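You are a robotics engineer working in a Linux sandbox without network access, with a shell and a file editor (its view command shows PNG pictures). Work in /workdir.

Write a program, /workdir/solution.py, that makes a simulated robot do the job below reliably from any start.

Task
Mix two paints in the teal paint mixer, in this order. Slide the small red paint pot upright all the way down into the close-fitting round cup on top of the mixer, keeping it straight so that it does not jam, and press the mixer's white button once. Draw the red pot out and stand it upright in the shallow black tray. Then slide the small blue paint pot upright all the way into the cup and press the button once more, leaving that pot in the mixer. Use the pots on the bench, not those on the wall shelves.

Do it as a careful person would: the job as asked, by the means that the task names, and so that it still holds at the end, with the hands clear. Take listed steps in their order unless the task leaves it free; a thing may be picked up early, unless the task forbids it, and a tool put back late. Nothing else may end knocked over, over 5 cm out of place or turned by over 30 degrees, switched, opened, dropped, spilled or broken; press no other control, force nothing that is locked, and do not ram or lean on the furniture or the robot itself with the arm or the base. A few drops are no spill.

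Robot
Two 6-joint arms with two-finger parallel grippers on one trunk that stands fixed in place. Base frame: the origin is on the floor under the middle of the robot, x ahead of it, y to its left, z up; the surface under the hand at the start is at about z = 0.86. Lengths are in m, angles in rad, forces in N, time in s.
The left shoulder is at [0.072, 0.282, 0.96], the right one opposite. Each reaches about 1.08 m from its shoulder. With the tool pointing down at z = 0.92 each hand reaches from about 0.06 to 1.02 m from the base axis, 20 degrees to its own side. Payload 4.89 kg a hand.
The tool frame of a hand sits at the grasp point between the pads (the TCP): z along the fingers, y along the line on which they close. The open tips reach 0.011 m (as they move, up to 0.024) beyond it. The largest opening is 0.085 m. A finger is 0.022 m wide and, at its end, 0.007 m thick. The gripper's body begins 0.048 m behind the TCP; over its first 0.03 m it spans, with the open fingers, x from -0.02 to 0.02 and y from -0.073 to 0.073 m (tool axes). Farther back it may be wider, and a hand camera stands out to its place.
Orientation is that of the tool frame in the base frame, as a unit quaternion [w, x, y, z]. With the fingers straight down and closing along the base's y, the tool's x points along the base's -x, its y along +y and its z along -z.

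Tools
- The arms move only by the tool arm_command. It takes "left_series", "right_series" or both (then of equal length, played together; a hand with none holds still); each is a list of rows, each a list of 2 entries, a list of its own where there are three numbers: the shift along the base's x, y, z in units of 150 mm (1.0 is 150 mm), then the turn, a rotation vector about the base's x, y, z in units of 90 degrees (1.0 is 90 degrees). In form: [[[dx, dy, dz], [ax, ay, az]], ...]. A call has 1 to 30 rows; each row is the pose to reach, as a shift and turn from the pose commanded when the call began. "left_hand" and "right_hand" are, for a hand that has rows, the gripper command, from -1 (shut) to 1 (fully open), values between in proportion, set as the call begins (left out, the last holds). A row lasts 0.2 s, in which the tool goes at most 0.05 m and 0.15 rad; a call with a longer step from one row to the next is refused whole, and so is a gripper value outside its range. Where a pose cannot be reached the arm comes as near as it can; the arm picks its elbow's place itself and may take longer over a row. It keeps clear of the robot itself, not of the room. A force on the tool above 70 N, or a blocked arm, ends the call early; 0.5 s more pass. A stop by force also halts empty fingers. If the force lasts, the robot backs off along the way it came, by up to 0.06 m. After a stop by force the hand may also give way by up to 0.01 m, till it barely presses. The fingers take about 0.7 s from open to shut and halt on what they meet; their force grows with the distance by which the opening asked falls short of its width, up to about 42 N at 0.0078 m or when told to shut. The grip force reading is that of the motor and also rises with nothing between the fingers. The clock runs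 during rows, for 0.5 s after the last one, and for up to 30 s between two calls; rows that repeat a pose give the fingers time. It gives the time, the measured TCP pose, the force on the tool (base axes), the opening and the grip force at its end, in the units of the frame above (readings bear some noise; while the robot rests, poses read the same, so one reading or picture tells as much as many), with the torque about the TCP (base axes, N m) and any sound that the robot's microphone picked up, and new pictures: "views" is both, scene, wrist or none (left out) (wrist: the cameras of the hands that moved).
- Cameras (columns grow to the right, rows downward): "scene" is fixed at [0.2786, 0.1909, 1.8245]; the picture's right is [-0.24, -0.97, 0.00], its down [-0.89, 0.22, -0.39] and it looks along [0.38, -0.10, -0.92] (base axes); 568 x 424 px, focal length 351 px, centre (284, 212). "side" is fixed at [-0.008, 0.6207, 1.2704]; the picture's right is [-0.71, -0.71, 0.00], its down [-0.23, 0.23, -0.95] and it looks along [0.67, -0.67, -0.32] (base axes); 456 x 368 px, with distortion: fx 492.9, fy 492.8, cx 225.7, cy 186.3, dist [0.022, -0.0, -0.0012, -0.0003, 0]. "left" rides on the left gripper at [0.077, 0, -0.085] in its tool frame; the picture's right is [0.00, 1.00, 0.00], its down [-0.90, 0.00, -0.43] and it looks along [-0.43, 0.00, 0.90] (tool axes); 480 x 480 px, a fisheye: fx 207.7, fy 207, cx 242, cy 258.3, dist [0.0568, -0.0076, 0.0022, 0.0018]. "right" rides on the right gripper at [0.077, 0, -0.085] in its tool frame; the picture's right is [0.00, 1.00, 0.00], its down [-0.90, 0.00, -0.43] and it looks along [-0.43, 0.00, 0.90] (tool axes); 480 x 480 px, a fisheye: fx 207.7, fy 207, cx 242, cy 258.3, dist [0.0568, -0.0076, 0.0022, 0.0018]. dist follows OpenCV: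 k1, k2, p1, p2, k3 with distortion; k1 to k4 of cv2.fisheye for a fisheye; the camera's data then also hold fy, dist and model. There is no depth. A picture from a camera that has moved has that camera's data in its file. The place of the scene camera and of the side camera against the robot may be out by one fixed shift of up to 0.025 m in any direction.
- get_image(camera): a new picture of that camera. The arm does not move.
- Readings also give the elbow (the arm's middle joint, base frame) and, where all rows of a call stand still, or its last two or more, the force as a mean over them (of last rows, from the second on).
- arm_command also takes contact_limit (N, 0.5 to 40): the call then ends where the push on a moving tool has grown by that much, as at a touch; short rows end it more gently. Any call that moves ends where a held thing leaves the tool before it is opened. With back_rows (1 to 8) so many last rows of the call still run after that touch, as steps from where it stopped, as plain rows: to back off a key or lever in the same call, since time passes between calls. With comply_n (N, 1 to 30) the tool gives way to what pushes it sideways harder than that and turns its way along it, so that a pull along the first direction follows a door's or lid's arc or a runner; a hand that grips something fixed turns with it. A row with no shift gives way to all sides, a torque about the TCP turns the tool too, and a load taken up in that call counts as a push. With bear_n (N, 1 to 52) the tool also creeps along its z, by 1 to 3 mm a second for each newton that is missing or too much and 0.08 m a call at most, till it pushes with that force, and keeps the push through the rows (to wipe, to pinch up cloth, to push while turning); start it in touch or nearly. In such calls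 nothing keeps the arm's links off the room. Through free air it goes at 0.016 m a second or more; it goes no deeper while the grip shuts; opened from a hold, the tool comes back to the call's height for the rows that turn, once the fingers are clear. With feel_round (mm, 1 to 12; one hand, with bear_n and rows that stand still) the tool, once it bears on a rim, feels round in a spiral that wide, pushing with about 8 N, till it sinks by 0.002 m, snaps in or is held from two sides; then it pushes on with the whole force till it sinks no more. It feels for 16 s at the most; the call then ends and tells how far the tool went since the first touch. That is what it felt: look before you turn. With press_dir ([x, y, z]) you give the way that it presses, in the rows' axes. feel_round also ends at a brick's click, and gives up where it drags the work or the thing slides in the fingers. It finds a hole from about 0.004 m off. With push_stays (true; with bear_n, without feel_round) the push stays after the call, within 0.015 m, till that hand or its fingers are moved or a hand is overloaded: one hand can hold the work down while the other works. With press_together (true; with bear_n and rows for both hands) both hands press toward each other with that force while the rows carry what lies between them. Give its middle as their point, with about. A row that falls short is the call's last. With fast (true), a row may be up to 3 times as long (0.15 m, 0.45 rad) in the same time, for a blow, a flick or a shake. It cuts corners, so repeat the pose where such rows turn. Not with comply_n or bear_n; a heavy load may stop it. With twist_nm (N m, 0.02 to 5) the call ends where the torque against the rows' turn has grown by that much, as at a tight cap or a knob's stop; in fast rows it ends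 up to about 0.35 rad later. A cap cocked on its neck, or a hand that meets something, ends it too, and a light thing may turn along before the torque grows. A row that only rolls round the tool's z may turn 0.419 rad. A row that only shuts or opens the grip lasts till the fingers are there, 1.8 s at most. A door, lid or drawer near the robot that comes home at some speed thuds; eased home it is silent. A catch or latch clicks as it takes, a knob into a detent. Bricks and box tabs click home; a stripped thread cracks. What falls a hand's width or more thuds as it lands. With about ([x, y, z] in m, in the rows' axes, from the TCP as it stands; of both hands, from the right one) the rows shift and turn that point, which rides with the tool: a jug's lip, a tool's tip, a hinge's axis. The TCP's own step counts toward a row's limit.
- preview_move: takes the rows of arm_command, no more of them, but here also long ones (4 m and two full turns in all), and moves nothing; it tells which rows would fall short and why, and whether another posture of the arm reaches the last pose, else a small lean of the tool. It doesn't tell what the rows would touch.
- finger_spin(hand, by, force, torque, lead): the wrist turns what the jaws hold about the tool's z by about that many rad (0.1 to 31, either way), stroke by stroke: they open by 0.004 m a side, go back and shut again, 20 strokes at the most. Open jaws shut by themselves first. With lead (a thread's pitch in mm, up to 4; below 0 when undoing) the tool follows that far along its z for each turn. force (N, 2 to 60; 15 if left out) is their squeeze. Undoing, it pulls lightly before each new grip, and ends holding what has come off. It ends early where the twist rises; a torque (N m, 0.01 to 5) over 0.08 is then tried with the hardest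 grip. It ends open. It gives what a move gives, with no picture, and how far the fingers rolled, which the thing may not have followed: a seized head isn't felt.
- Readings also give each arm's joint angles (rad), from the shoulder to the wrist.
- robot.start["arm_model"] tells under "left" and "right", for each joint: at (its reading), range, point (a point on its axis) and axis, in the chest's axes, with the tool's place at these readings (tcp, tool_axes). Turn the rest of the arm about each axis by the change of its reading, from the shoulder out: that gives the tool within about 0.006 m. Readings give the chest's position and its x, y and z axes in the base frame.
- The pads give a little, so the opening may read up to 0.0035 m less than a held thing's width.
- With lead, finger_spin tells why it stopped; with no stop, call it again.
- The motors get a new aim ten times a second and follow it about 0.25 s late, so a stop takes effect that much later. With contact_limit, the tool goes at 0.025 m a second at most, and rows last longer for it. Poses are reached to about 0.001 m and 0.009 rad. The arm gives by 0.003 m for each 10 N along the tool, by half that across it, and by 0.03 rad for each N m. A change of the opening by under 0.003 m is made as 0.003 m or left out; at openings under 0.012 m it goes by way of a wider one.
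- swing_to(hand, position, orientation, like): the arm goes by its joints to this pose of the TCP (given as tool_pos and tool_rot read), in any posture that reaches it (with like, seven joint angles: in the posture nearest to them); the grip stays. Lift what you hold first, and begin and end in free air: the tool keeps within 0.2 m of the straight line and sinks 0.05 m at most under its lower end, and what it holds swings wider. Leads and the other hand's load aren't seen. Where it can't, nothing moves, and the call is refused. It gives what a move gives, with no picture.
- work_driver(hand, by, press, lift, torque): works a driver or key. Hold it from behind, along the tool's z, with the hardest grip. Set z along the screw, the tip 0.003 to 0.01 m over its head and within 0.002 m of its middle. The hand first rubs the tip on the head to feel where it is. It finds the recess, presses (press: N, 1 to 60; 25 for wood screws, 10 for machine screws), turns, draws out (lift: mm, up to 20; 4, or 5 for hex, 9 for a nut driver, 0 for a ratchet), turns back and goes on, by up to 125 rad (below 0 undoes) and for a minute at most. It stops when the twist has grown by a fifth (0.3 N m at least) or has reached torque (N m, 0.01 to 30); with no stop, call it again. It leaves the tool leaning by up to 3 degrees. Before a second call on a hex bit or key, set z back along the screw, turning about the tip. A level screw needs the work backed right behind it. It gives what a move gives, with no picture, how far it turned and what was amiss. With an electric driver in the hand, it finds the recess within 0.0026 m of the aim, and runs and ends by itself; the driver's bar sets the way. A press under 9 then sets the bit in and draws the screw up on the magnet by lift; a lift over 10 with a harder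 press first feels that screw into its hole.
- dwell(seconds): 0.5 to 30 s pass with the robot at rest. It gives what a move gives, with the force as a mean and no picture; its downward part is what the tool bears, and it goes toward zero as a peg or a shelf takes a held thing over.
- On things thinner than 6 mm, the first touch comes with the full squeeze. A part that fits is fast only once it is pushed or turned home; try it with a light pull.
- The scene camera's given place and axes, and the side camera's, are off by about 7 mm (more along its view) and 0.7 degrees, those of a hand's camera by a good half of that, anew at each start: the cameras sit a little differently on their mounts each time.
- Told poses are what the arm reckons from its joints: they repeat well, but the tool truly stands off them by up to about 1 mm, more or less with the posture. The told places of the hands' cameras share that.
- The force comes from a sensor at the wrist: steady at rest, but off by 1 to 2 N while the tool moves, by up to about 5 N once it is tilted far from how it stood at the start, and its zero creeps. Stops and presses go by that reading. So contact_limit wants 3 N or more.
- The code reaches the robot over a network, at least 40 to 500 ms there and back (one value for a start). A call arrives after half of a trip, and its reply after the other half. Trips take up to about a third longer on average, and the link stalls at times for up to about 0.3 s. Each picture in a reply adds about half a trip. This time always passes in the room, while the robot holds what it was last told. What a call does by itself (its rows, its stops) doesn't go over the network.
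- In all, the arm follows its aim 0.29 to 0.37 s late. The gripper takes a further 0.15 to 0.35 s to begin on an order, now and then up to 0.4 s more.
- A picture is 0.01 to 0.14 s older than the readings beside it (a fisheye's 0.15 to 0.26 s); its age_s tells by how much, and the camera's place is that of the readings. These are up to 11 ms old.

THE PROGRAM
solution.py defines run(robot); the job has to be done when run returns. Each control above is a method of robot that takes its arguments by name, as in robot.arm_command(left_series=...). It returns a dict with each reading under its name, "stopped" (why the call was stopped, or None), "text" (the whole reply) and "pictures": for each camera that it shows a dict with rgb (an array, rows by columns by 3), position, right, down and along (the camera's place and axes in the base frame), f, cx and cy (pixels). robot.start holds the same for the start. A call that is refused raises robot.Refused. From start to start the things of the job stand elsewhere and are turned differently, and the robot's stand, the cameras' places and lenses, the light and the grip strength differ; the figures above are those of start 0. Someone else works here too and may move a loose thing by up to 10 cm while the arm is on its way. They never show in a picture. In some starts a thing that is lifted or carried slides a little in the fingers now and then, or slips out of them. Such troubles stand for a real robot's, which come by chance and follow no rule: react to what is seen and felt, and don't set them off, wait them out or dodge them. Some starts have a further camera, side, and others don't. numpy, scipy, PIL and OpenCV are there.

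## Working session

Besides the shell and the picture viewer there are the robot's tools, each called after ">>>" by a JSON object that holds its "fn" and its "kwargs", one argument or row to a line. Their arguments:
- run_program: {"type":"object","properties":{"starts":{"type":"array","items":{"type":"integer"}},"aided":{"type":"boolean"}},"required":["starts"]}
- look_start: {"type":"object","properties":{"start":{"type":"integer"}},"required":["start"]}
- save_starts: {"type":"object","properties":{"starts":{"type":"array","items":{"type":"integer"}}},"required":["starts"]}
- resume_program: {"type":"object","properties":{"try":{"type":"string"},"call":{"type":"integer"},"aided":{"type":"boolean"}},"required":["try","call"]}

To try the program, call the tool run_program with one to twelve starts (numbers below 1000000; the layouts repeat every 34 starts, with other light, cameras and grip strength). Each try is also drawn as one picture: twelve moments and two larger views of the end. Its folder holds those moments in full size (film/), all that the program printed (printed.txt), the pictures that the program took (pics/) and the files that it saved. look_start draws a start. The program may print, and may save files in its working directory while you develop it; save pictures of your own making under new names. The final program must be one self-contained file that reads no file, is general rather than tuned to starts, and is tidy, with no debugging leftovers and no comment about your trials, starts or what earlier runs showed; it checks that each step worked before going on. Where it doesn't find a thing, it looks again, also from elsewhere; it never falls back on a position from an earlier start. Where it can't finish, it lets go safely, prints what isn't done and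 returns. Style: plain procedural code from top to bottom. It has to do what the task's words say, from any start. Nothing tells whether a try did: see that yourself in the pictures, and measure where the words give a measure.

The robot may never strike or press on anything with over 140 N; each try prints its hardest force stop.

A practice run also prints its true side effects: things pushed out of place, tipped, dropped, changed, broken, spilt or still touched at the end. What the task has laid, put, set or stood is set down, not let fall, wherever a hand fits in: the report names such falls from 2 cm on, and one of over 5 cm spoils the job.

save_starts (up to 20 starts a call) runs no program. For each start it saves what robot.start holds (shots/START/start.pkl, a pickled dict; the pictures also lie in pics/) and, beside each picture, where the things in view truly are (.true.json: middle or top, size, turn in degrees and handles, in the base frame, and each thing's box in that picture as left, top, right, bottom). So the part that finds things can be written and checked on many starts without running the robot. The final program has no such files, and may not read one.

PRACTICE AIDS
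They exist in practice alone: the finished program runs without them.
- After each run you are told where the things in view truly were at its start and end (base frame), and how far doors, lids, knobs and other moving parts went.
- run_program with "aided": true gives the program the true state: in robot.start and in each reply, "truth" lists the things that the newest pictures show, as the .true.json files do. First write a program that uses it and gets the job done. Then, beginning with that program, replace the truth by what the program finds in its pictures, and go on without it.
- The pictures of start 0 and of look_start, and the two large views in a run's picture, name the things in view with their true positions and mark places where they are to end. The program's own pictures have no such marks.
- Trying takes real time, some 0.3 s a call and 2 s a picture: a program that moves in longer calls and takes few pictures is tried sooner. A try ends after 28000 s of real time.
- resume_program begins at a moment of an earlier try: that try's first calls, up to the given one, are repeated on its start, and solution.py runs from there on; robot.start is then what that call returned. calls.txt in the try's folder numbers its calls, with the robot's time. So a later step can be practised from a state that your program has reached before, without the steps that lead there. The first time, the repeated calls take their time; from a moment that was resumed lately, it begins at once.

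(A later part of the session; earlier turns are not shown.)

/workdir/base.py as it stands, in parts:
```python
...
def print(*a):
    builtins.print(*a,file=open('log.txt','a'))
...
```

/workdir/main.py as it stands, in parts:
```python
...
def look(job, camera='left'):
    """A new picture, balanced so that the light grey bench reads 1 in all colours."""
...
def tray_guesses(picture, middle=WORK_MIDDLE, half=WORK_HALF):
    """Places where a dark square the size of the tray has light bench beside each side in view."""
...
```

```bash
cd /workdir && wc -l main.py && cat -n main.py | sed -n 1,420p
```

```text
800 main.py
     1	"""Mix the red and then the blue paint pot in the teal mixer, with the left arm.
     2	
     3	The hand works leaning forward with its camera on top, so that the camera looks straight down on
     4	what the fingers hold. Lengths are in metres and the hand's pitch and heading in degrees.
     5	"""
     6	import itertools
     7	from types import SimpleNamespace
     8	
     9	import cv2
    10	import numpy as np
    11	from scipy.optimize import least_squares
    12	from scipy.spatial.transform import Rotation
    13	
    14	UP = np.array([0.0, 0.0, 1.0])
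    15	WAYS = np.array([(np.cos(angle), np.sin(angle), 0) for angle in np.radians(range(0, 360, 5))])
    16	
    17	# Sizes and colours of the things.
    18	BENCH = 0.86
    19	POT_HEIGHT, POT_WIDTH, SPOT_RADIUS = 0.046, 0.032, 0.011
    20	CUP_FLOOR, CUP_DISC_RADIUS, BUTTON_TOP = BENCH + 0.066, 0.0295, BENCH + 0.066
    21	MIXER_MIDDLE, MIXER_HALF = (-0.04, 0, 0), (0.078, 0.055)
    22	TRAY_FLOOR, TRAY_RIM, TRAY_HALF = BENCH + 0.004, BENCH + 0.018, 0.071
    23	CHANNEL = {'red': 0, 'blue': 2}
    24	
    25	# Sizes of the left arm.
    26	SHOULDER = np.array([0.06, 0.42, 0.96])
    27	UPPER_ARM, FOREARM, WRIST_SIDE, WRIST_LINK, HAND = 0.425, 0.392, 0.127, 0.1, 0.242
    28	
    29	# How the work is done.
    30	CARRY = BENCH + 0.16
    31	WIDE, ROUND_ENDS, ROUND_SIDES, OPEN, SHUT = 1.0, 0.5, 0.1, -0.03, -1.0
    32	WORK_MIDDLE, WORK_HALF = (0.68, 0.05), (0.42, 0.46)
    33	LOOKOUTS = np.array([(0.46, 0.12, 1.12), (0.42, -0.1, 1.13), (0.44, 0.3, 1.12), (0.34, 0.02, 1.13)])
    34	LOOKOUT_PITCH = 30
    35	TIPPED_PITCH, TIPPED_HEADING = 74, 10
    36	TRIES = 5
    37	
    38	
    39	class Unfinished(Exception):
    40	    """A step could not be done."""
    41	
    42	
    43	# ---------------------------------------------------------------- the arm
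    44	
    45	def ahead(heading):
    46	    return np.array([np.cos(np.radians(heading)), np.sin(np.radians(heading)), 0.0])
    47	
    48	
    49	def at_height(point, height):
    50	    return np.array([point[0], point[1], height])
    51	
    52	
    53	def tool_axes(pitch, heading):
    54	    """Tool axes (columns) with the fingers leaning forward by pitch and the camera on top."""
    55	    sin, cos = np.sin(np.radians(pitch)), np.cos(np.radians(pitch))
    56	    x, z = cos * ahead(heading) + sin * UP, sin * ahead(heading) - cos * UP
    57	    return np.column_stack([x, np.cross(z, x), z])
    58	
    59	
    60	def tool_pose(job):
    61	    axes = Rotation.from_quat(np.roll(job.reading['left_tool_rot'], -1)).as_matrix()
    62	    return np.array(job.reading['left_tool_pos']), axes
    63	
    64	
    65	def arm_bearing(position, pitch, heading):
    66	    """Heading of the upright plane in which the upper arm and the forearm lie."""
    67	    x, y, _ = position - HAND * tool_axes(pitch, heading)[:, 2] - SHOULDER
    68	    return np.degrees(np.arctan2(y, x) + np.arcsin(min(1.0, WRIST_SIDE / np.hypot(x, y))))
    69	
    70	
    71	def leading_heading(position, pitch, lead):
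    72	    """The heading that lies `lead` to the left of the arm; the wrist's roll needs some lead."""
    73	    heading = 0.0
    74	    for _ in range(30):
    75	        heading = (heading + arm_bearing(position, pitch, heading) + lead) / 2
    76	    return heading
    77	
    78	
    79	def lead_of(position, pitch, heading):
    80	    return (heading - arm_bearing(position, pitch, heading)) % 360
    81	
    82	
    83	def easy_heading(position, pitch):
    84	    return max(0.0, leading_heading(position, pitch, 25))
    85	
    86	
    87	def elbow_bend(position, pitch, heading):
    88	    """The elbow's bend (rad) at this pose; 0 where it is out of reach."""
    89	    fingers = tool_axes(pitch, heading)[:, 2]
    90	    side = ahead(arm_bearing(position, pitch, heading) + 90)
    91	    link = np.cross(fingers, side)
    92	    reach = position - HAND * fingers + WRIST_SIDE * side - WRIST_LINK * link / np.linalg.norm(link) - SHOULDER
    93	    return np.arccos(np.clip((reach @ reach - UPPER_ARM ** 2 - FOREARM ** 2) / (2 * UPPER_ARM * FOREARM), -1, 1))
    94	
    95	
    96	def command(job, rows, **options):
    97	    """Play rows of (shift, rotation vector), let the arm settle, and tell whether they all ran."""
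    98	    series = [[list(shift / 0.15), list(turn / (np.pi / 2))] for shift, turn in rows + rows[-1:]]
    99	    job.reading = job.robot.arm_command(left_series=series, **options)
   100	    return not job.reading['stopped']
   101	
   102	
   103	def move(job, goal, heading, pitch=None, step=0.035, **options):
   104	    """Move the TCP along a straight line, the heading following the arm; tell whether it arrived."""
   105	    pitch = job.pitch if pitch is None else pitch
   106	    start, axes = tool_pose(job)
   107	    pitch0, heading0 = np.degrees([np.arctan2(axes[2, 0], -axes[2, 2]), np.arctan2(axes[0, 1], -axes[1, 1])])
   108	    lead0, lead = lead_of(start, pitch0, heading0), lead_of(goal, pitch, heading)
   109	    turn = leading_heading(goal, pitch, lead) - leading_heading(start, pitch0, lead0)
   110	    skew = Rotation.from_matrix(axes @ tool_axes(pitch0, heading0).T).as_rotvec()
   111	    swing = max(abs(turn), abs(pitch - pitch0)) + np.degrees(np.linalg.norm(skew))
   112	    count = int(max(np.linalg.norm(goal - start) / step, swing / 4)) + 1
   113	    for parts in np.array_split(np.arange(1, count + 1) / count, count // 29 + 1):
   114	        here, axes = tool_pose(job)
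   115	        rows = []
   116	        for part in parts:
   117	            position, lean = start + part * (goal - start), pitch0 + part * (pitch - pitch0)
   118	            target = tool_axes(lean, leading_heading(position, lean, lead0 + part * (lead - lead0)))
   119	            rotation = Rotation.from_rotvec((1 - part) * skew) * Rotation.from_matrix(target @ axes.T)
   120	            rows.append((position - here, rotation.as_rotvec()))
   121	        if not command(job, rows, **options) or np.linalg.norm(tool_pose(job)[0] - position) > 0.01:
   122	            return False
   123	    return True
   124	
   125	
   126	def rise(job, height=CARRY):
   127	    """Go straight up to this height, where the hand is below it."""
   128	    climb = height - tool_pose(job)[0][2]
   129	    if climb > 0.002:
   130	        parts = np.linspace(0, 1, int(climb / 0.025) + 2)[1:]
   131	        command(job, [(part * climb * UP, np.zeros(3)) for part in parts])
   132	
   133	
   134	def set_fingers(job, opening):
   135	    command(job, [(np.zeros(3), np.zeros(3))] * 6, left_hand=opening)
   136	
   137	
   138	def holding(job):
   139	    """Whether the fingers are shut on a pot's sides."""
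   140	    return abs(job.reading['left_finger_gap'] - POT_WIDTH) < 0.005
   141	
   142	
   143	def empty(job):
   144	    """Whether the fingers, told to shut, have nothing between them."""
   145	    return job.reading['left_finger_gap'] < POT_WIDTH - 0.005
   146	
   147	
   148	def let_go(job):
   149	    """Open the fingers by a few millimetres a side and lift the hand away."""
   150	    set_fingers(job, OPEN if job.reading['left_finger_gap'] < POT_WIDTH + 0.005 else WIDE)
   151	    rise(job)
   152	
   153	
   154	def grip_point(lid, heading):
   155	    return lid - 0.007 * ahead(heading) - 0.002 * UP
   156	
   157	
   158	# ---------------------------------------------------------------- pictures
   159	
   160	def look(job, camera='left'):
   161	    """A new picture, balanced so that the light grey bench reads 1 in all colours."""
   162	    picture = dict(job.robot.get_image(camera=camera)['pictures'][camera], on_hand=camera == 'left')
   163	    rgb = picture['rgb'].astype(np.float32)
   164	    grey = (rgb.min(2) > 0.62 * rgb.max(2)) & (rgb.max(2) > 40)
   165	    light = grey & (rgb.max(2) >= np.median(rgb.max(2)[grey]))
   166	    picture['image'] = rgb / np.median(rgb[light], axis=0)
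   167	    if picture['on_hand']:
   168	        picture['position'] = picture['position'] + tool_pose(job)[1] @ job.camera_shift
   169	    return picture
   170	
   171	
   172	def project(picture, points):
   173	    """Pixel columns and rows of points in the base frame."""
   174	    rays = points - picture['position']
   175	    x, y, z = (rays @ picture[axis] for axis in ('right', 'down', 'along'))
   176	    k = picture.get('dist')
   177	    if picture.get('model') == 'fisheye':
   178	        off_axis = np.hypot(x, y) + 1e-12
   179	        angle = np.arctan2(off_axis, z)
   180	        scale = angle * np.polyval([k[3], k[2], k[1], k[0], 1], angle ** 2) / off_axis
   181	    else:
   182	        scale = 1 / z
   183	        if k is not None:
   184	            scale = scale * np.polyval([k[4], k[1], k[0], 1], (x * x + y * y) / (z * z))
   185	    columns = picture['cx'] - 0.5 + picture['f'] * x * scale
   186	    rows = picture['cy'] - 0.5 + picture.get('fy', picture['f']) * y * scale
   187	    return columns.astype(np.float32), rows.astype(np.float32)
   188	
   189	
   190	def sample(picture, points):
   191	    return cv2.remap(picture['image'], *project(picture, points), cv2.INTER_LINEAR)
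   192	
   193	
   194	def plan_view(picture, middle, height, half, cell):
   195	    """The picture laid onto a level plane, and the base-frame point of each of its cells."""
   196	    xs, ys = (m + np.arange(-h, h + cell / 2, cell) for m, h in zip(middle, np.broadcast_to(half, 2)))
   197	    points = np.stack(np.broadcast_arrays(xs[:, None], ys, height), -1)
   198	    return sample(picture, points), points
   199	
   200	
   201	def in_view(picture, points):
   202	    """Which points lie in the picture and, for the hand camera, clear of the hand."""
   203	    columns, rows = project(picture, points)
   204	    aside, below = abs(columns - picture['cx']), rows - picture['cy']
   205	    if picture['on_hand']:
   206	        return (below < np.where(aside > 55, 55, 0)) & (np.hypot(aside, below) < 235)
   207	    return (aside < picture['cx'] - 5) & (abs(below) < picture['cy'] - 5)
   208	
   209	
   210	def band_mean(image, inner, outer, cell):
   211	    """Mean of the image over the ring between two radii, round each cell."""
   212	    steps = np.arange(-int(outer / cell), int(outer / cell) + 1) * cell
   213	    radii = np.hypot(steps[:, None], steps)
   214	    kernel = ((radii >= inner) & (radii <= outer)).astype(np.float32)
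   215	    return cv2.filter2D(image, -1, kernel / kernel.sum(), borderType=cv2.BORDER_REPLICATE)
   216	
   217	
   218	def strip_mean(image, heading, distance, half_length, half_width, cell):
   219	    """Mean of the image over a rectangle that lies `distance` from each cell toward the heading."""
   220	    count = int(np.hypot(abs(distance) + half_length, half_width) / cell) + 1
   221	    offsets = np.moveaxis(np.mgrid[-count:count + 1, -count:count + 1], 0, -1) * cell
   222	    along, aside = offsets @ ahead(heading)[:2], offsets @ ahead(heading + 90)[:2]
   223	    kernel = np.float32((abs(along - distance) < half_length) & (abs(aside) < half_width))
   224	    return cv2.filter2D(image, -1, kernel / kernel.sum(), borderType=cv2.BORDER_CONSTANT)
   225	
   226	
   227	def tint(image, colour):
   228	    """How purely each pixel has this colour, from 0 to 1."""
   229	    r, g, b = np.moveaxis(image, -1, 0)
   230	    if colour == 'red':
   231	        excess = r - np.maximum(g, b) - 1.5 * np.abs(g - b)
   232	    elif colour == 'blue':
   233	        excess = b - g - 2.5 * np.maximum(r - g, 0) - 2 * np.maximum(2 * g - r - b, 0)
   234	    else:
   235	        excess = np.minimum(g, b) - r - 0.5 * np.abs(g - b)
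   236	    return np.clip(excess / (image.max(-1) + 0.08) / 0.3, 0, 1)
   237	
   238	
   239	def peaks(score, points, least):
   240	    """The best few separate points whose score is over `least`, best first."""
   241	    score, found = score.copy(), []
   242	    while score.max() > least and len(found) < 3:
   243	        found.append(points[np.unravel_index(score.argmax(), score.shape)])
   244	        score[np.linalg.norm(points - found[-1], axis=2) < 0.04] = 0
   245	    return found
   246	
   247	
   248	def fit_circle(picture, middle, radius, weights, band):
   249	    """Fit a level circle where the weighted colours fall outward: middle, radius, share that fits."""
   250	    middle = middle.copy()
   251	    for reach in (band, 0.6 * band, 0.6 * band):
   252	        radii = radius + np.linspace(-reach, reach, 41)
   253	        profiles = sample(picture, middle + WAYS[:, None] * radii[:, None]) @ np.float32(weights)
   254	        fall = np.maximum(-np.diff(cv2.GaussianBlur(profiles, (7, 1), 0), axis=1), 0)
   255	        weight = np.maximum(fall - 0.5 * fall.max(1, keepdims=True), 0) + 1e-9
   256	        edge = weight @ ((radii[1:] + radii[:-1]) / 2) / weight.sum(1)
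   257	        strong = fall.max(1) >= 0.12 * np.percentile(fall.max(1), 75)
   258	        rim = WAYS[strong, :2] * edge[strong, None]
   259	        fit = least_squares(lambda c: np.linalg.norm(rim - c[:2], axis=1) - c[2], [0, 0, radius],
   260	                            loss='cauchy', f_scale=0.0003)
   261	        middle[:2] += fit.x[:2]
   262	        radius = fit.x[2]
   263	    return middle, radius, np.sum(np.abs(fit.fun) < 0.0007) / len(WAYS)
   264	
   265	
   266	def camera_shift(job, pictures):
   267	    """How far the hand camera sits off its told place (tool axes), by the open pads' dark outline."""
   268	    position, axes = tool_pose(job)
   269	    lightest = dict(pictures[-1], image=np.max([p['image'].mean(2) for p in pictures], 0))
   270	    parts = np.linspace(0.1, 0.9, 6)
   271	    outline = np.array([[0.011, 0.0425 + 0.007 * s, 0.009] for s in parts]
   272	                       + [[0.011 - 0.022 * s, 0.0425, 0.009] for s in parts]
   273	                       + [[-0.011, 0.0425, 0.009 - 0.035 * s] for s in parts])
   274	    outward = np.array([[0, 0, 1]] * 6 + [[0, -1, 0]] * 12)
   275	    outline, outward = (np.vstack([a, a * [1, -1, 1]]) for a in (outline, outward))
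   276	    shift, steps = np.zeros(3), np.array(list(itertools.product(range(-6, 7), repeat=3)))
   277	    for step, span in ((0.002, 0.002), (0.0006, 0.001), (0.0002, 0.001)):
   278	        shifts = shift + step * steps
   279	        outside, inside = (sample(lightest, position + (outline + side * outward - shifts[:, None]) @ axes.T)
   280	                           for side in (span, -span))
   281	        shift = shifts[(outside - inside).mean(1).argmax()]
   282	    return shift
   283	
   284	
   285	# ---------------------------------------------------------------- finding the things
   286	
   287	def cup_guesses(picture, middle=WORK_MIDDLE, half=WORK_HALF):
   288	    """Places where a disc the size of the cup's has the mixer's teal all round it."""
   289	    cell = 0.002
   290	    image, points = plan_view(picture, middle, CUP_FLOOR, half, cell)
   291	    teal = tint(image, 'teal')
   292	    return peaks(band_mean(teal, 0.035, 0.045, cell) - band_mean(teal, 0, 0.028, cell), points, 0.5)
   293	
   294	
   295	def find_cup(picture, near):
   296	    """The exact middle of the cup's floor, seen from straight above, or None."""
   297	    for guess in cup_guesses(picture, near, 0.07):
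   298	        middle, radius, share = fit_circle(picture, guess, CUP_DISC_RADIUS, (1, -0.5, -0.5), 0.005)
   299	        if share > 0.4 and abs(radius - CUP_DISC_RADIUS) < 0.002:
   300	            return middle
   301	    return None
   302	
   303	
   304	def find_button(picture, cup):
   305	    """The middle of the small white patch on the mixer's teal top, or None."""
   306	    cell = 0.001
   307	    image, points = plan_view(picture, cup, BUTTON_TOP, 0.13, cell)
   308	    white = np.clip(image.min(2), 0, 0.8) / 0.8
   309	    score = band_mean(white, 0, 0.009, cell) * band_mean(tint(image, 'teal'), 0.014, 0.019, cell) ** 2
   310	    return next(iter(peaks(score, points, 0.25)), None)
   311	
   312	
   313	def has_black_ring(picture, spot, channel):
   314	    profiles = sample(picture, spot + WAYS[:, None] * [[0.005], [0.0125], [0.014], [0.0155]])[..., channel]
   315	    return np.median(profiles[:, 1:].min(1)) < 0.55 * profiles[:, 0].mean()
   316	
   317	
   318	def find_lids(picture, colour, middle=WORK_MIDDLE, half=WORK_HALF, height=BENCH + POT_HEIGHT):
   319	    """Middles of pots' lids, roundest first: a coloured spot in a black ring, whose size gives its height."""
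   320	    cell, channel = 0.001, CHANNEL[colour]
   321	    image, points = plan_view(picture, middle, height, half, cell)
   322	    spot = band_mean(image, 0, 0.008, cell)
   323	    ring = np.sort([np.min([np.roll(image[..., channel], np.rint(radius / cell * ahead(angle)[:2]).astype(int), (0, 1))
   324	                            for radius in (0.0125, 0.014, 0.0155)], 0) for angle in range(0, 360, 30)], 0)
   325	    dark = np.clip(1 - (ring[-2] + ring[6] + 0.1) / (2 * spot[..., channel] + 0.1), 0, 1)
   326	    lids = []
   327	    for guess in peaks(cv2.GaussianBlur(tint(spot, colour) * dark, (0, 0), 1), points, 0.25):
   328	        centre, radius, share = fit_circle(picture, guess, SPOT_RADIUS, np.eye(3)[channel], 0.003)
   329	        lid = picture['position'] + (centre - picture['position']) * SPOT_RADIUS / radius
   330	        if share > 0.75 and abs(radius / SPOT_RADIUS - 1) < 0.2 and has_black_ring(picture, lid, channel):
   331	            lids.append((share, lid))
   332	    return [lid for _, lid in sorted(lids, key=lambda entry: -entry[0])]
   333	
   334	
   335	def find_lid(picture, colour, near, half):
   336	    """The middle of the lid within `half` of this point and at about its height, or None."""
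   337	    lids = find_lids(picture, colour, near, half + 0.02, near[2])
   338	    return next((lid for lid in lids if abs(lid[2] - near[2]) < 0.025), None)
   339	
   340	
   341	def pot_guesses(job, picture, colour):
   342	    """Where the lids of upright pots of this colour are, on the bench within the arm's reach."""
   343	    height, eye = BENCH + POT_HEIGHT, picture['position']
   344	    lids = [eye + (lid - eye) * (height - eye[2]) / (lid[2] - eye[2]) for lid in find_lids(picture, colour)]
   345	    return [lid for lid in lids if within_reach(job, lid)]
   346	
   347	
   348	def lying_pots(picture, colour, middle=WORK_MIDDLE, half=WORK_HALF, least=0.3):
   349	    """Middles of pots that lie on their side, each with the heading from its foot to its black lid."""
   350	    cell, headings = 0.002, range(0, 360, 6)
   351	    image, points = plan_view(picture, middle, BENCH + 0.022, half, cell)
   352	    bright = np.clip(image[..., CHANNEL[colour]] / 0.2 - 1, 0, 1)
   353	    paint, dark = tint(image, colour) * bright, (1 - bright) * in_view(picture, points)
   354	    scores = np.array([strip_mean(paint, heading, -0.006, 0.017, 0.016, cell)
   355	                       * strip_mean(paint, heading, 0.005, 0.005, 0.015, cell)
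   356	                       * strip_mean(dark, heading, 0.018, 0.004, 0.015, cell) for heading in headings])
   357	    scores *= np.clip(1 - 2 * band_mean(paint, 0.033, 0.04, cell), 0, 1)
   358	    return [(place, headings[scores[:, (points == place).all(2)].argmax()])
   359	            for place in peaks(scores.max(0), points, least)]
   360	
   361	
   362	def lying_guesses(job, picture, colour):
   363	    return [place for place, _ in lying_pots(picture, colour) if within_reach(job, place)]
   364	
   365	
   366	def lying_on_mixer(job, picture, colour):
   367	    """The middle of a pot that lies on the mixer's top, or None."""
   368	    image, points = plan_view(picture, job.cup + MIXER_MIDDLE, CUP_FLOOR + 0.015, MIXER_HALF, 0.002)
   369	    paint = tint(image, colour) > 0.6
   370	    return points[paint].mean(0) if paint.sum() > 60 else None
   371	
   372	
   373	def tray_guesses(picture, middle=WORK_MIDDLE, half=WORK_HALF):
   374	    """Places where a dark square the size of the tray has light bench beside each side in view."""
   375	    cell = 0.003
   376	    image, points = plan_view(picture, middle, TRAY_RIM, half, cell)
   377	    seen = in_view(picture, points)
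   378	    layers = np.float32(np.dstack([np.clip(image.max(2) / 0.8, 0, 1) * seen, seen]))
   379	    contrast = []
   380	    for heading in range(0, 360, 10):
   381	        means = []
   382	        for distance in (TRAY_HALF + 0.007, TRAY_HALF - 0.007):
   383	            total, share = cv2.split(strip_mean(layers, heading, distance, 0.005, 0.055, cell))
   384	            means.append(np.where(share > 0.15, total / (share + 1e-6), np.nan))
   385	        contrast.append(means[0] - means[1])
   386	    sides = np.sort(np.reshape(contrast, (4, 9) + seen.shape), axis=0)
   387	    return peaks(np.nan_to_num((2 * sides[0] + sides[1] + sides[2]) / 4).max(0), points, 0.45)
   388	
   389	
   390	def clear_place(job, picture):
   391	    """A place with bare bench round it and from it to the bench's front edge."""
   392	    image, points = plan_view(picture, (job.cup[0] - 0.45, 0.05), BENCH, (0.2, 0.25), 0.005)
   393	    bare = image.min(2) > np.maximum(0.4, 0.75 * image.max(2))
   394	    edge = min(np.argmax(bare.mean(1) > 0.5), 40)
   395	    room = np.convolve(bare[edge:edge + 38].mean(0), np.hanning(45), 'same')
   396	    return points[edge + 26, room.argmax()]
   397	
   398	
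   399	def within_reach(job, place):
   400	    """Whether this place lies in front of the machines and the hand can work there."""
   401	    before, aside, _ = job.cup - place
   402	    over = at_height(place, CARRY)
   403	    return (before > (0.11 if abs(aside) < 0.1 else 0.17)
   404	            and elbow_bend(over, job.pitch, easy_heading(over, job.pitch)) > 0.1)
   405	
   406	
   407	def gate(job):
   408	    """The free place in front of the mixer, by which the hand comes to it and leaves it."""
   409	    return job.cup + [-0.2, 0, 0.1]
   410	
   411	
   412	def leave_mixer(job):
   413	    """Rise, and where the hand is among the machines, go back out by the gate."""
   414	    rise(job)
   415	    if job.cup is not None and tool_pose(job)[0][0] > gate(job)[0] + 0.01:
   416	        move(job, gate(job), job.cup_heading)
   417	
   418	
   419	def go_to_lookout(job, place):
   420	    leave_mixer(job)
```

```bash
cd /workdir && cat -n main.py | sed -n 420,900p
```

```text
   420	    leave_mixer(job)
   421	    pitch = job.pitch if holding(job) else LOOKOUT_PITCH
   422	    move(job, place, easy_heading(place, pitch), pitch)
   423	
   424	
   425	def search(job, guesses):
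   426	    """Look over the bench from one place after another, and yield each likely place of a thing."""
   427	    for place in LOOKOUTS:
   428	        go_to_lookout(job, place)
   429	        yield from guesses(look(job))[:2] or guesses(look(job, 'scene'))[:1]
   430	
   431	
   432	# ---------------------------------------------------------------- the steps
   433	
   434	def get_ready(job):
   435	    """Move the right arm aside, turn the left hand's camera to the top and calibrate it."""
   436	    aside = np.array([0.33, -0.55, 1.25]) - job.reading['right_tool_pos']
   437	    job.robot.arm_command(right_series=[[list(part * aside / 0.15), [0, 0, 0]] for part in np.linspace(0, 1, 16)[1:]])
   438	    orientation = np.roll(Rotation.from_matrix(tool_axes(LOOKOUT_PITCH, 5)).as_quat(), 1)
   439	    job.reading = job.robot.swing_to(hand='left', position=[0.42, 0.0, 1.13], orientation=list(orientation),
   440	                                     like=[0.5, 0, 0, 2.0, 2.9, 2.0, -2.8])
   441	    set_fingers(job, WIDE)
   442	    pictures = [look(job)]
   443	    for offset in ([0.1, -0.09, -0.04], [0.08, 0.0, -0.04], [0.0, 0.0, 0.0]):
   444	        go_to_lookout(job, LOOKOUTS[0] + offset)
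   445	        pictures.append(look(job))
   446	    job.camera_shift = camera_shift(job, pictures)
   447	
   448	
   449	def locate_tray(job):
   450	    """Find the tray from close by, first where it was last seen."""
   451	    for guess in itertools.chain([] if job.tray is None else [job.tray], search(job, tray_guesses)):
   452	        heading = easy_heading(guess, job.pitch)
   453	        move(job, at_height(guess - 0.1 * ahead(heading), CARRY), heading)
   454	        found = tray_guesses(look(job), guess, 0.24)
   455	        if found:
   456	            job.tray = found[0]
   457	            return
   458	    raise Unfinished('the tray was not found')
   459	
   460	
   461	def locate_mixer(job):
   462	    """Find the cup and the button, and choose the hand's pitch and heading for work there."""
   463	    for guess in search(job, cup_guesses):
   464	        for job.pitch in range(38, 60, 4):
   465	            job.cup_heading = max(-4.0, leading_heading(guess, job.pitch, 14))
   466	            if elbow_bend(guess + 0.085 * UP, job.pitch, job.cup_heading) > 0.3:
   467	                break
   468	        job.cup = guess
   469	        move(job, gate(job), job.cup_heading, left_hand=WIDE)
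   470	        picture = look(job)
   471	        nearer = cup_guesses(picture, guess, 0.1)
   472	        job.button = find_button(picture, nearer[0]) if nearer else None
   473	        if job.button is None:
   474	            continue
   475	        move(job, at_height(grip_point(nearer[0], job.cup_heading), CUP_FLOOR + 0.075), job.cup_heading)
   476	        cup = find_cup(look(job), nearer[0])
   477	        move(job, gate(job), job.cup_heading)
   478	        if cup is not None:
   479	            job.cup = cup
   480	            return
   481	    raise Unfinished('the mixer was not found')
   482	
   483	
   484	def grasp(job, colour, lid, heading):
   485	    """Come down round an upright pot, looking again at each stage, and lift it.
   486	
   487	    Returns where the lid was last seen, or None where it was lost from sight.
   488	    """
   489	    height = lid[2]
   490	    for clearance in (0.04, 0):
   491	        gentle = {} if clearance else {'contact_limit': 5}
   492	        arrived = move(job, grip_point(lid, heading) + clearance * UP, heading, left_hand=OPEN, **gentle)
   493	        seen = find_lid(look(job), colour, lid, 0.12)
   494	        if seen is None or not arrived or np.linalg.norm((seen - lid)[:2]) > (0.012 if clearance else 0.005):
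   495	            rise(job)
   496	            return seen
   497	        lid = at_height(seen, height)
   498	    set_fingers(job, SHUT)
   499	    if not holding(job):
   500	        set_fingers(job, OPEN)
   501	    rise(job)
   502	    return lid
   503	
   504	
   505	def clearest_heading(job, picture, lid, tried):
   506	    """The heading at which the fingers and the hand have the most free bench round this pot."""
   507	    image, points = plan_view(picture, lid, BENCH + 0.035, 0.1, 0.002)
   508	    offsets = (points - lid) * [1, 1, 0]
   509	    clutter = (image.min(2) < 0.4) & in_view(picture, points) & (np.linalg.norm(offsets, axis=2) > 0.024)
   510	    easy, costs = easy_heading(lid, job.pitch), {}
   511	    for heading in np.arange(leading_heading(lid, job.pitch, 15), easy + 60, 5):
   512	        wrist = lid - HAND * tool_axes(job.pitch, heading)[:, 2]
   513	        under_machines = heading > easy + 5 and wrist[0] > job.cup[0] - 0.31
   514	        if under_machines or elbow_bend(at_height(lid, CARRY), job.pitch, heading) < 0.1:
   515	            continue
   516	        along, aside = offsets @ ahead(heading), abs(offsets @ ahead(heading + 90))
   517	        fingers = (abs(along + 0.005) < 0.025) & (abs(aside - 0.03) < 0.007)
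   518	        hand = (abs(along + 0.06) < 0.035) & (aside < 0.075)
   519	        costs[heading] = (clutter[fingers].mean() + clutter[hand].mean() + 0.001 * abs(heading - easy)
   520	                          + 0.3 * sum(abs(heading - other) < 12 for other in tried))
   521	    return min(costs, key=costs.get, default=easy)
   522	
   523	
   524	def pick_from_bench(job, colour):
   525	    """Take the pot of this colour where it stands on the bench; tell whether the hand has it."""
   526	    for guess in search(job, lambda picture: pot_guesses(job, picture, colour)):
   527	        tried = []
   528	        for _ in range(TRIES):
   529	            heading = easy_heading(guess, job.pitch)
   530	            move(job, at_height(guess - 0.11 * ahead(heading), CARRY), heading, LOOKOUT_PITCH, left_hand=OPEN)
   531	            picture = look(job)
   532	            lid = find_lid(picture, colour, guess, 0.13)
   533	            if lid is None:
   534	                break
   535	            lid = at_height(lid, guess[2])
   536	            heading = clearest_heading(job, picture, lid, tried)
   537	            move(job, at_height(grip_point(lid, heading), CARRY - 0.015), heading)
   538	            job.free_place = lid, heading
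   539	            seen = grasp(job, colour, lid, heading)
   540	            if holding(job):
   541	                return True
   542	            guess = lid if seen is None else at_height(seen, lid[2])
   543	            tried = tried + [heading] if np.linalg.norm(guess - lid) < 0.01 else []
   544	    return False
   545	
   546	
   547	def pick_from_mixer(job, colour):
   548	    """Take a pot that has slipped and stands on the mixer or in its cup; tell whether the hand has it."""
   549	    move(job, gate(job), job.cup_heading, left_hand=OPEN)
   550	    middle = job.cup + MIXER_MIDDLE + POT_HEIGHT * UP
   551	    lid = find_lid(look(job), colour, middle, MIXER_HALF[0])
   552	    if lid is None or any(abs(lid - middle)[:2] > MIXER_HALF):
   553	        return False
   554	    if move(job, at_height(grip_point(lid, job.cup_heading), CARRY), job.cup_heading):
   555	        grasp(job, colour, lid, job.cup_heading)
   556	    leave_mixer(job)
   557	    return holding(job)
   558	
   559	
   560	def hover(job, place, heading, pitch=None):
   561	    """Bring the held pot to just above this free place; tell whether it is still held."""
   562	    leave_mixer(job)
   563	    stops = [at_height(grip_point(place, heading), height) for height in (CARRY, BENCH + 0.095)]
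   564	    if not all(move(job, stop, heading, pitch) for stop in stops):
   565	        set_fingers(job, SHUT)
   566	        if not empty(job):
   567	            raise Unfinished('the pot could not be brought down to the bench')
   568	    return not empty(job)
   569	
   570	
   571	def touch_down(job):
   572	    """Lower the held pot till it touches, and let go; tell whether it was held to the end."""
   573	    command(job, [(-depth * UP, np.zeros(3)) for depth in np.linspace(0.003, 0.081, 27)], contact_limit=6)
   574	    held = not empty(job)
   575	    let_go(job)
   576	    return held
   577	
   578	
   579	def set_down(job, place, heading, pitch=None):
   580	    if hover(job, place, heading, pitch):
   581	        touch_down(job)
   582	
   583	
   584	def clasp(job, grip, heading, pitch):
   585	    """Come down round a lying pot, shut the fingers and lift; tell whether they have it."""
   586	    arrived = (move(job, at_height(grip, CARRY - 0.02), heading, pitch, contact_limit=10)
   587	               and move(job, grip, heading, pitch, contact_limit=6))
   588	    if arrived:
   589	        set_fingers(job, SHUT)
   590	        if not move(job, grip + 0.02 * UP, heading, pitch, contact_limit=10):
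   591	            let_go(job)
   592	            return False
   593	    rise(job)
   594	    return arrived and not empty(job)
   595	
   596	
   597	def bring_forward(job, middle, place):
   598	    """Take a pot that lies far back with the leaning hand, and lay it on this place."""
   599	    move(job, gate(job), job.cup_heading, left_hand=WIDE)
   600	    if clasp(job, middle + 0.009 * UP, job.cup_heading, job.pitch):
   601	        set_down(job, place, easy_heading(place, job.pitch))
   602	
   603	
   604	def lift_from_above(job, grip, lead, place):
   605	    """Take a lying pot with the upright hand, which turns only over this free place; tell whether it has the pot."""
   606	    aloft = at_height(place, CARRY)
   607	    for turn in (lead_of(aloft, 0, TIPPED_HEADING), lead):
   608	        move(job, aloft, leading_heading(aloft, 0, turn), 0)
   609	    caught = clasp(job, grip, leading_heading(grip, 0, lead), 0)
   610	    for turn in (lead, lead_of(aloft, 0, TIPPED_HEADING)):
   611	        move(job, aloft, leading_heading(aloft, 0, turn), 0)
   612	    return caught and not empty(job)
   613	
   614	
   615	def stand_up(job, colour, place):
   616	    """Take a lying pot by its sides, tip the hand over, and stand the pot between this place and the bench's edge.
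   617	
   618	    The tipped wrist hangs beyond that edge. A pot is first laid on the place where it lies far back,
   619	    where there is no room beside it, and in the tray, whose black hides which end is the lid.
   620	    """
   621	    by_ends = False
   622	    for guess in search(job, lambda picture: lying_guesses(job, picture, colour)):
   623	        heading = easy_heading(guess, LOOKOUT_PITCH)
   624	        move(job, at_height(guess - 0.08 * ahead(heading), CARRY), heading, LOOKOUT_PITCH,
   625	             left_hand=ROUND_ENDS if by_ends else ROUND_SIDES)
   626	        found = lying_pots(look(job), colour, guess, 0.07, 0.45)
   627	        if not found or not within_reach(job, found[0][0]):
   628	            continue
   629	        middle, heading = found[0]
   630	        lead = np.clip(lead_of(middle, 0, heading), 10, 350)
   631	        if elbow_bend(at_height(middle, CARRY), 0, heading) < 0.1:
   632	            bring_forward(job, middle, place)
   633	        elif by_ends:
   634	            by_ends = False
   635	            if lift_from_above(job, at_height(middle, BENCH + 0.041), 90 + lead % 180, place):
   636	                set_down(job, place, 90, 0)
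   637	        elif not lift_from_above(job, at_height(middle + 0.005 * ahead(heading), BENCH + 0.028), lead, place):
   638	            by_ends = True
   639	        elif max(abs(middle - job.tray)) < TRAY_HALF:
   640	            set_down(job, place, TIPPED_HEADING, 0)
   641	        else:
   642	            set_down(job, place - [0.075, 0, 0], TIPPED_HEADING, TIPPED_PITCH)
   643	            return
   644	
   645	
   646	def fetch(job, colour):
   647	    """Take the pot of this colour, wherever it stands or has fallen."""
   648	    for _ in range(TRIES):
   649	        if holding(job) or pick_from_bench(job, colour) or pick_from_mixer(job, colour):
   650	            return
   651	        fallen = lying_on_mixer(job, look(job), colour)
   652	        go_to_lookout(job, LOOKOUTS[-1])
   653	        place = clear_place(job, look(job))
   654	        job.free_place = place, easy_heading(place, job.pitch)
   655	        if fallen is not None:
   656	            bring_forward(job, fallen, place)
   657	        stand_up(job, colour, place)
   658	    raise Unfinished(f'the {colour} pot was not found where the hand can take it')
   659	
   660	
   661	def held_lid(job, colour):
   662	    """Where the held pot's lid is, from the TCP, or None where the hand holds no upright pot."""
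   663	    position = tool_pose(job)[0]
   664	    lid = find_lid(look(job), colour, position, 0.025) if holding(job) else None
   665	    return None if lid is None else lid - position
   666	
   667	
   668	def well_held(job, colour):
   669	    """Whether the hand holds the pot upright, and it has not slid far down in the fingers."""
   670	    offset = held_lid(job, colour)
   671	    return offset is not None and offset[2] > -0.008
   672	
   673	
   674	def slide_into_cup(job, colour):
   675	    """Carry the held pot over the cup and lower it; tell whether it came to rest on the cup's floor."""
   676	    for stop in (gate(job), at_height(grip_point(job.cup, job.cup_heading), CARRY - 0.01)):
   677	        if not (move(job, stop, job.cup_heading) and well_held(job, colour)):
   678	            return False
   679	    for clearance in (0.03, -0.008):
   680	        offset = held_lid(job, colour)
   681	        if offset is None:
   682	            return False
   683	        gentle = {} if clearance > 0 else {'contact_limit': 6, 'step': 0.003}
   684	        move(job, job.cup + (POT_HEIGHT + clearance) * UP - offset, job.cup_heading, **gentle)
   685	    offset = held_lid(job, colour)
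   686	    return offset is not None and tool_pose(job)[0][2] + offset[2] < CUP_FLOOR + POT_HEIGHT + 0.005
   687	
   688	
   689	def lid_in_cup(job, colour):
   690	    """The lid of the pot that stands all the way down in the cup, seen from above, or None."""
   691	    seat = job.cup + POT_HEIGHT * UP
   692	    move(job, grip_point(seat, job.cup_heading) + 0.04 * UP, job.cup_heading, left_hand=OPEN)
   693	    lid = find_lid(look(job), colour, seat, 0.02)
   694	    return at_height(lid, seat[2]) if lid is not None and np.linalg.norm(lid - seat) < 0.008 else None
   695	
   696	
   697	def load_mixer(job, colour):
   698	    """Bring the pot from the bench and leave it all the way down in the cup."""
   699	    for _ in range(2 * TRIES):
   700	        fetch(job, colour)
   701	        if slide_into_cup(job, colour):
   702	            let_go(job)
   703	            if lid_in_cup(job, colour) is not None:
   704	                return
   705	        elif not empty(job):
   706	            set_down(job, *job.free_place)
   707	            locate_mixer(job)
   708	    raise Unfinished(f'the {colour} pot did not go down into the cup')
   709	
   710	
   711	def display_view(job):
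   712	    """The mixer's top beside the button, where its display is."""
   713	    image, points = plan_view(look(job), job.button, BUTTON_TOP - 0.005, 0.06, 0.001)
   714	    return cv2.GaussianBlur(image.mean(2), (0, 0), 1) * (np.linalg.norm(points - job.cup, axis=2) > 0.055)
   715	
   716	
   717	def mix(job):
   718	    """Press the button once, and keep it down until the display has stopped counting."""
   719	    axes = tool_axes(job.pitch, job.cup_heading)
   720	    touch = job.button - 0.024 * axes[:, 2] + 0.011 * axes[:, 0]
   721	    move(job, touch + 0.06 * UP, job.cup_heading, left_hand=SHUT)
   722	    move(job, touch + 0.004 * UP, job.cup_heading)
   723	    idle_force, clicked = job.reading['left_contact_force'][2], False
   724	    for _ in range(16):
   725	        command(job, [(-0.002 * UP, np.zeros(3))])
   726	        if clicked or job.reading['left_contact_force'][2] - idle_force > 45:
   727	            break
   728	        clicked = 'click' in job.reading['text']
   729	    changes, view = [], display_view(job)
   730	    while len(changes) < 20 and (len(changes) < 4 or any(changes[-2:])):
   731	        job.reading = job.robot.dwell(seconds=1.0)
   732	        earlier, view = view, display_view(job)
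   733	        changes.append(abs(view - earlier).max() > 0.08)
   734	    rise(job)
   735	    job.reading = job.robot.dwell(seconds=2.0)
   736	    if not (clicked or any(changes)):
   737	        raise Unfinished('the mixer did not start')
   738	
   739	
   740	def draw_from_cup(job, colour):
   741	    for _ in range(TRIES):
   742	        lid = lid_in_cup(job, colour)
   743	        if lid is None:
   744	            break
   745	        grasp(job, colour, lid, job.cup_heading)
   746	        if holding(job):
   747	            break
   748	    leave_mixer(job)
   749	
   750	
   751	def stand_in_tray(job, colour):
   752	    """Stand the pot in the middle of the tray, and see that it stands there."""
   753	    confirmed = False
   754	    for _ in range(2 * TRIES):
   755	        fetch(job, colour)
   756	        aim = job.tray
   757	        if not hover(job, aim, easy_heading(aim, job.pitch)):
   758	            continue
   759	        still_there = confirmed or any(np.linalg.norm(tray - aim) < 0.025 for tray in tray_guesses(look(job), aim, 0.12))
   760	        stood = still_there and touch_down(job)
   761	        rise(job)
   762	        locate_tray(job)
   763	        confirmed = not still_there and np.linalg.norm(job.tray - aim) < 0.025
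   764	        lid = find_lid(look(job), colour, at_height(job.tray, TRAY_FLOOR + POT_HEIGHT), 0.06) if stood else None
   765	        if lid is not None and np.linalg.norm((lid - job.tray)[:2]) < 0.055:
   766	            return
   767	    raise Unfinished(f'the {colour} pot could not be stood in the tray')
   768	
   769	
   770	def withdraw(job):
   771	    """Put down what the hand may still hold, and take the hand clear of the things."""
   772	    if holding(job):
   773	        set_down(job, *job.free_place)
   774	    go_to_lookout(job, LOOKOUTS[0])
   775	
   776	
   777	def run(robot):
   778	    job = SimpleNamespace(robot=robot, reading=robot.start, camera_shift=np.zeros(3), pitch=LOOKOUT_PITCH,
   779	                          cup=None, cup_heading=0.0, button=None, tray=None, free_place=None)
   780	    undone = ['red pot into the cup', 'mix the red paint', 'red pot into the tray',
   781	              'blue pot into the cup', 'mix the blue paint']
   782	    try:
   783	        get_ready(job)
   784	        locate_tray(job)
   785	        locate_mixer(job)
   786	        for colour in ('red', 'blue'):
   787	            load_mixer(job, colour)
   788	            undone.pop(0)
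   789	            mix(job)
   790	            undone.pop(0)
   791	            if colour == 'red':
   792	                draw_from_cup(job, colour)
   793	                stand_in_tray(job, colour)
   794	                undone.pop(0)
   795	    except (Unfinished, robot.Refused) as reason:
   796	        print(f'Stopped: {reason}. Not done: {", ".join(undone)}.')
   797	    try:
   798	        withdraw(job)
   799	    except (Unfinished, robot.Refused) as reason:
   800	        print(f'The hand could not be withdrawn: {reason}')
```

```bash
cd /workdir && sh lg.sh 024_start13 70; cat lg.sh; cat rep2.py; ls
```

```text
 FAULT plan (7, 0.9)
   pick_from_bench red
   -> pick_from_bench = True
  slide_into_cup red
   #40 arm_c t 64.4 [0.9292, -0.0602, 0.9715] F [-1.1, 0.2, -1.8] gap 0.0323  touch
  -> slide_into_cup = True
   FAULT now
   pick_from_bench red
   -> pick_from_bench = False
   pick_from_mixer red
   -> pick_from_mixer = False
   -> lying_on_mixer . red = None
   -> clear_place . = [ 0.5359 -0.095   0.86  ]
   stand_up red [ 0.5359 -0.095   0.86  ]
    -> lying_pots red = [(array([ 0.556, -0.294,  0.882]), 54)]
    -> lying_pots red [ 0.556 -0.294  0.882] = [(array([ 0.548, -0.296,  0.882]), 234)]
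    lift_from_above [ 0.5451 -0.3     0.888 ] 281.295 [ 0.5359 -0.095   0.86  ]
     clasp [ 0.5451 -0.3     0.888 ] 233.673 0
     -> clasp = True
    -> lift_from_above = True
    set_down [ 0.5359 -0.095   0.86  ] 10 0
      #118 arm_c t 224.8 [0.529, -0.0964, 0.8839] F [-0.3, 0.2, 1.1] gap 0.0459  touch
    -> lying_pots red = [(array([ 0.522, -0.1  ,  0.882]), 96)]
    -> lying_pots red [ 0.522 -0.1    0.882] = [(array([ 0.522, -0.1  ,  0.882]), 96)]
    lift_from_above [ 0.5215 -0.095   0.888 ] 133.860 [ 0.5359 -0.095   0.86  ]
     clasp [ 0.5215 -0.095   0.888 ] 96.304 0
     -> clasp = True
    -> lift_from_above = True
    set_down [ 0.4609 -0.095   0.86  ] 10 74
      #136 arm_c t 276.8 [0.4543, -0.0965, 0.8932] F [-0.4, 0.8, -1.1] gap 0.0316  touch
   pick_from_bench red
   -> pick_from_bench = True
   #153 arm_c t 309.8 [0.5146, -0.2661, 0.9082] F [-0.7, 0.8, -1.1] gap 0.0323  touch
   pick_from_bench blue
   -> pick_from_bench = True
  slide_into_cup blue
   #177 arm_c t 345.6 [0.9295, -0.06, 0.9709] F [0.0, 0.3, -1.5] gap 0.0326  touch
  -> slide_into_cup = True
grep -E "FAULT|stand_up|set_down|lying_|clear_pl|thud|pick_from|clasp|bring_|lift_from|slide_into|stopped" runs/$1/log.txt | sed 's/stopped in row.*(left hand)://; s/the force on the tool changed by.*/touch/' | cut -c1-150 | head -${2:-50}
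import sys,glob,json,numpy as np,cv2
import main as M
from vis import show
ims=[]
for r in sorted(sum([glob.glob('runs/'+a+'*') for a in sys.argv[1:]],[])):
    calls=[l.split() for l in open(r+'/calls.txt') if l.split() and l.split()[0].isdigit()]
    names=[c[3] for c in calls]
    gi=[i for i,n in enumerate(names) if n=='get_image']
    fs=[f for f in sorted(glob.glob(r+'/pics/*.png')) if '/000_' not in f]
    last=[k for k,i in enumerate(gi) if names[i-1]=='dwell' and names[i+1]=='arm_command']
    print(r,len(gi),len(fs),last,open(r+'/printed.txt').read().strip()[-200:])
    for k in (last+[None,None])[:2]:
        if k is None: ims.append(np.zeros((101,121,3),np.uint8)); continue
        j=json.load(open(fs[k][:-3]+'json')); p={a:(np.array(b) if isinstance(b,list) else b) for a,b in j.items()}
        p['image']=cv2.imread(fs[k])[...,::-1].copy()
        c=p['position']+np.array([0.03,-0.02,0])
        im=M.plan_view(p,c,0.921,(0.06,0.072),0.0012)[0][::-1,::-1].copy()
        cv2.putText(im,r.split('start')[1],(2,14),0,0.5,(255,255,0),1); ims.append(im)
show(ims,min(6,len(ims)),gamma=.7)
aided1.py
ba.py
base.py
base2.py
build.sh
buildf.sh
buildg.sh
buildr.py
cal.py
cal2.py
data.py
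ed.py
ev.py
ev2.py
ev3.py
ev4.py
ev5.py
ev6.py
ev7.pkl
ev7.py
fing.pkl
ik.py
inject.py
inject2.py
kin.py
lg.sh
main.py
main_v1.py
main_v2.py
main_v3pre.py
mont.py
pics
pm.py
rep.py
rep2.py
runs
see.py
shots
solution.py
start0
summ.py
t1.py
t2.py
tail.py
v
vis.py
```

```bash
cd /workdir && python - <<'E'
s=open('main.py').read()
a="""        still_there = confirmed or any(np.linalg.norm(tray - aim) < 0.025 for tray in tray_guesses(look(job), aim, 0.12))
"""
b="""        trays = tray_guesses(look(job), aim, 0.12)
        still_there = confirmed or any(np.linalg.norm(tray - aim) < 0.025 for tray in trays)
"""
assert a in s
open('main.py','w').write(s.replace(a,b))
E
awk 'length>120' main.py; python -m pyflakes main.py 2>&1 | head; python - <<'E'
import ast,re
s=open('/workdir/main.py').read()
t=ast.parse(s)
names=[n.name for n in t.body if isinstance(n,(ast.FunctionDef,ast.ClassDef))]
for n in t.body:
    if isinstance(n,ast.Assign):
        names+= [x.id for x in ast.walk(n.targets[0]) if isinstance(x,ast.Name)]
print([n for n in names if len(re.findall(r'\b'+n+r'\b',s))<2])
E
cp main.py solution.py; cp main.py main_v3.py
```

```text
python3.13: No module named pyflakes
['run']
```

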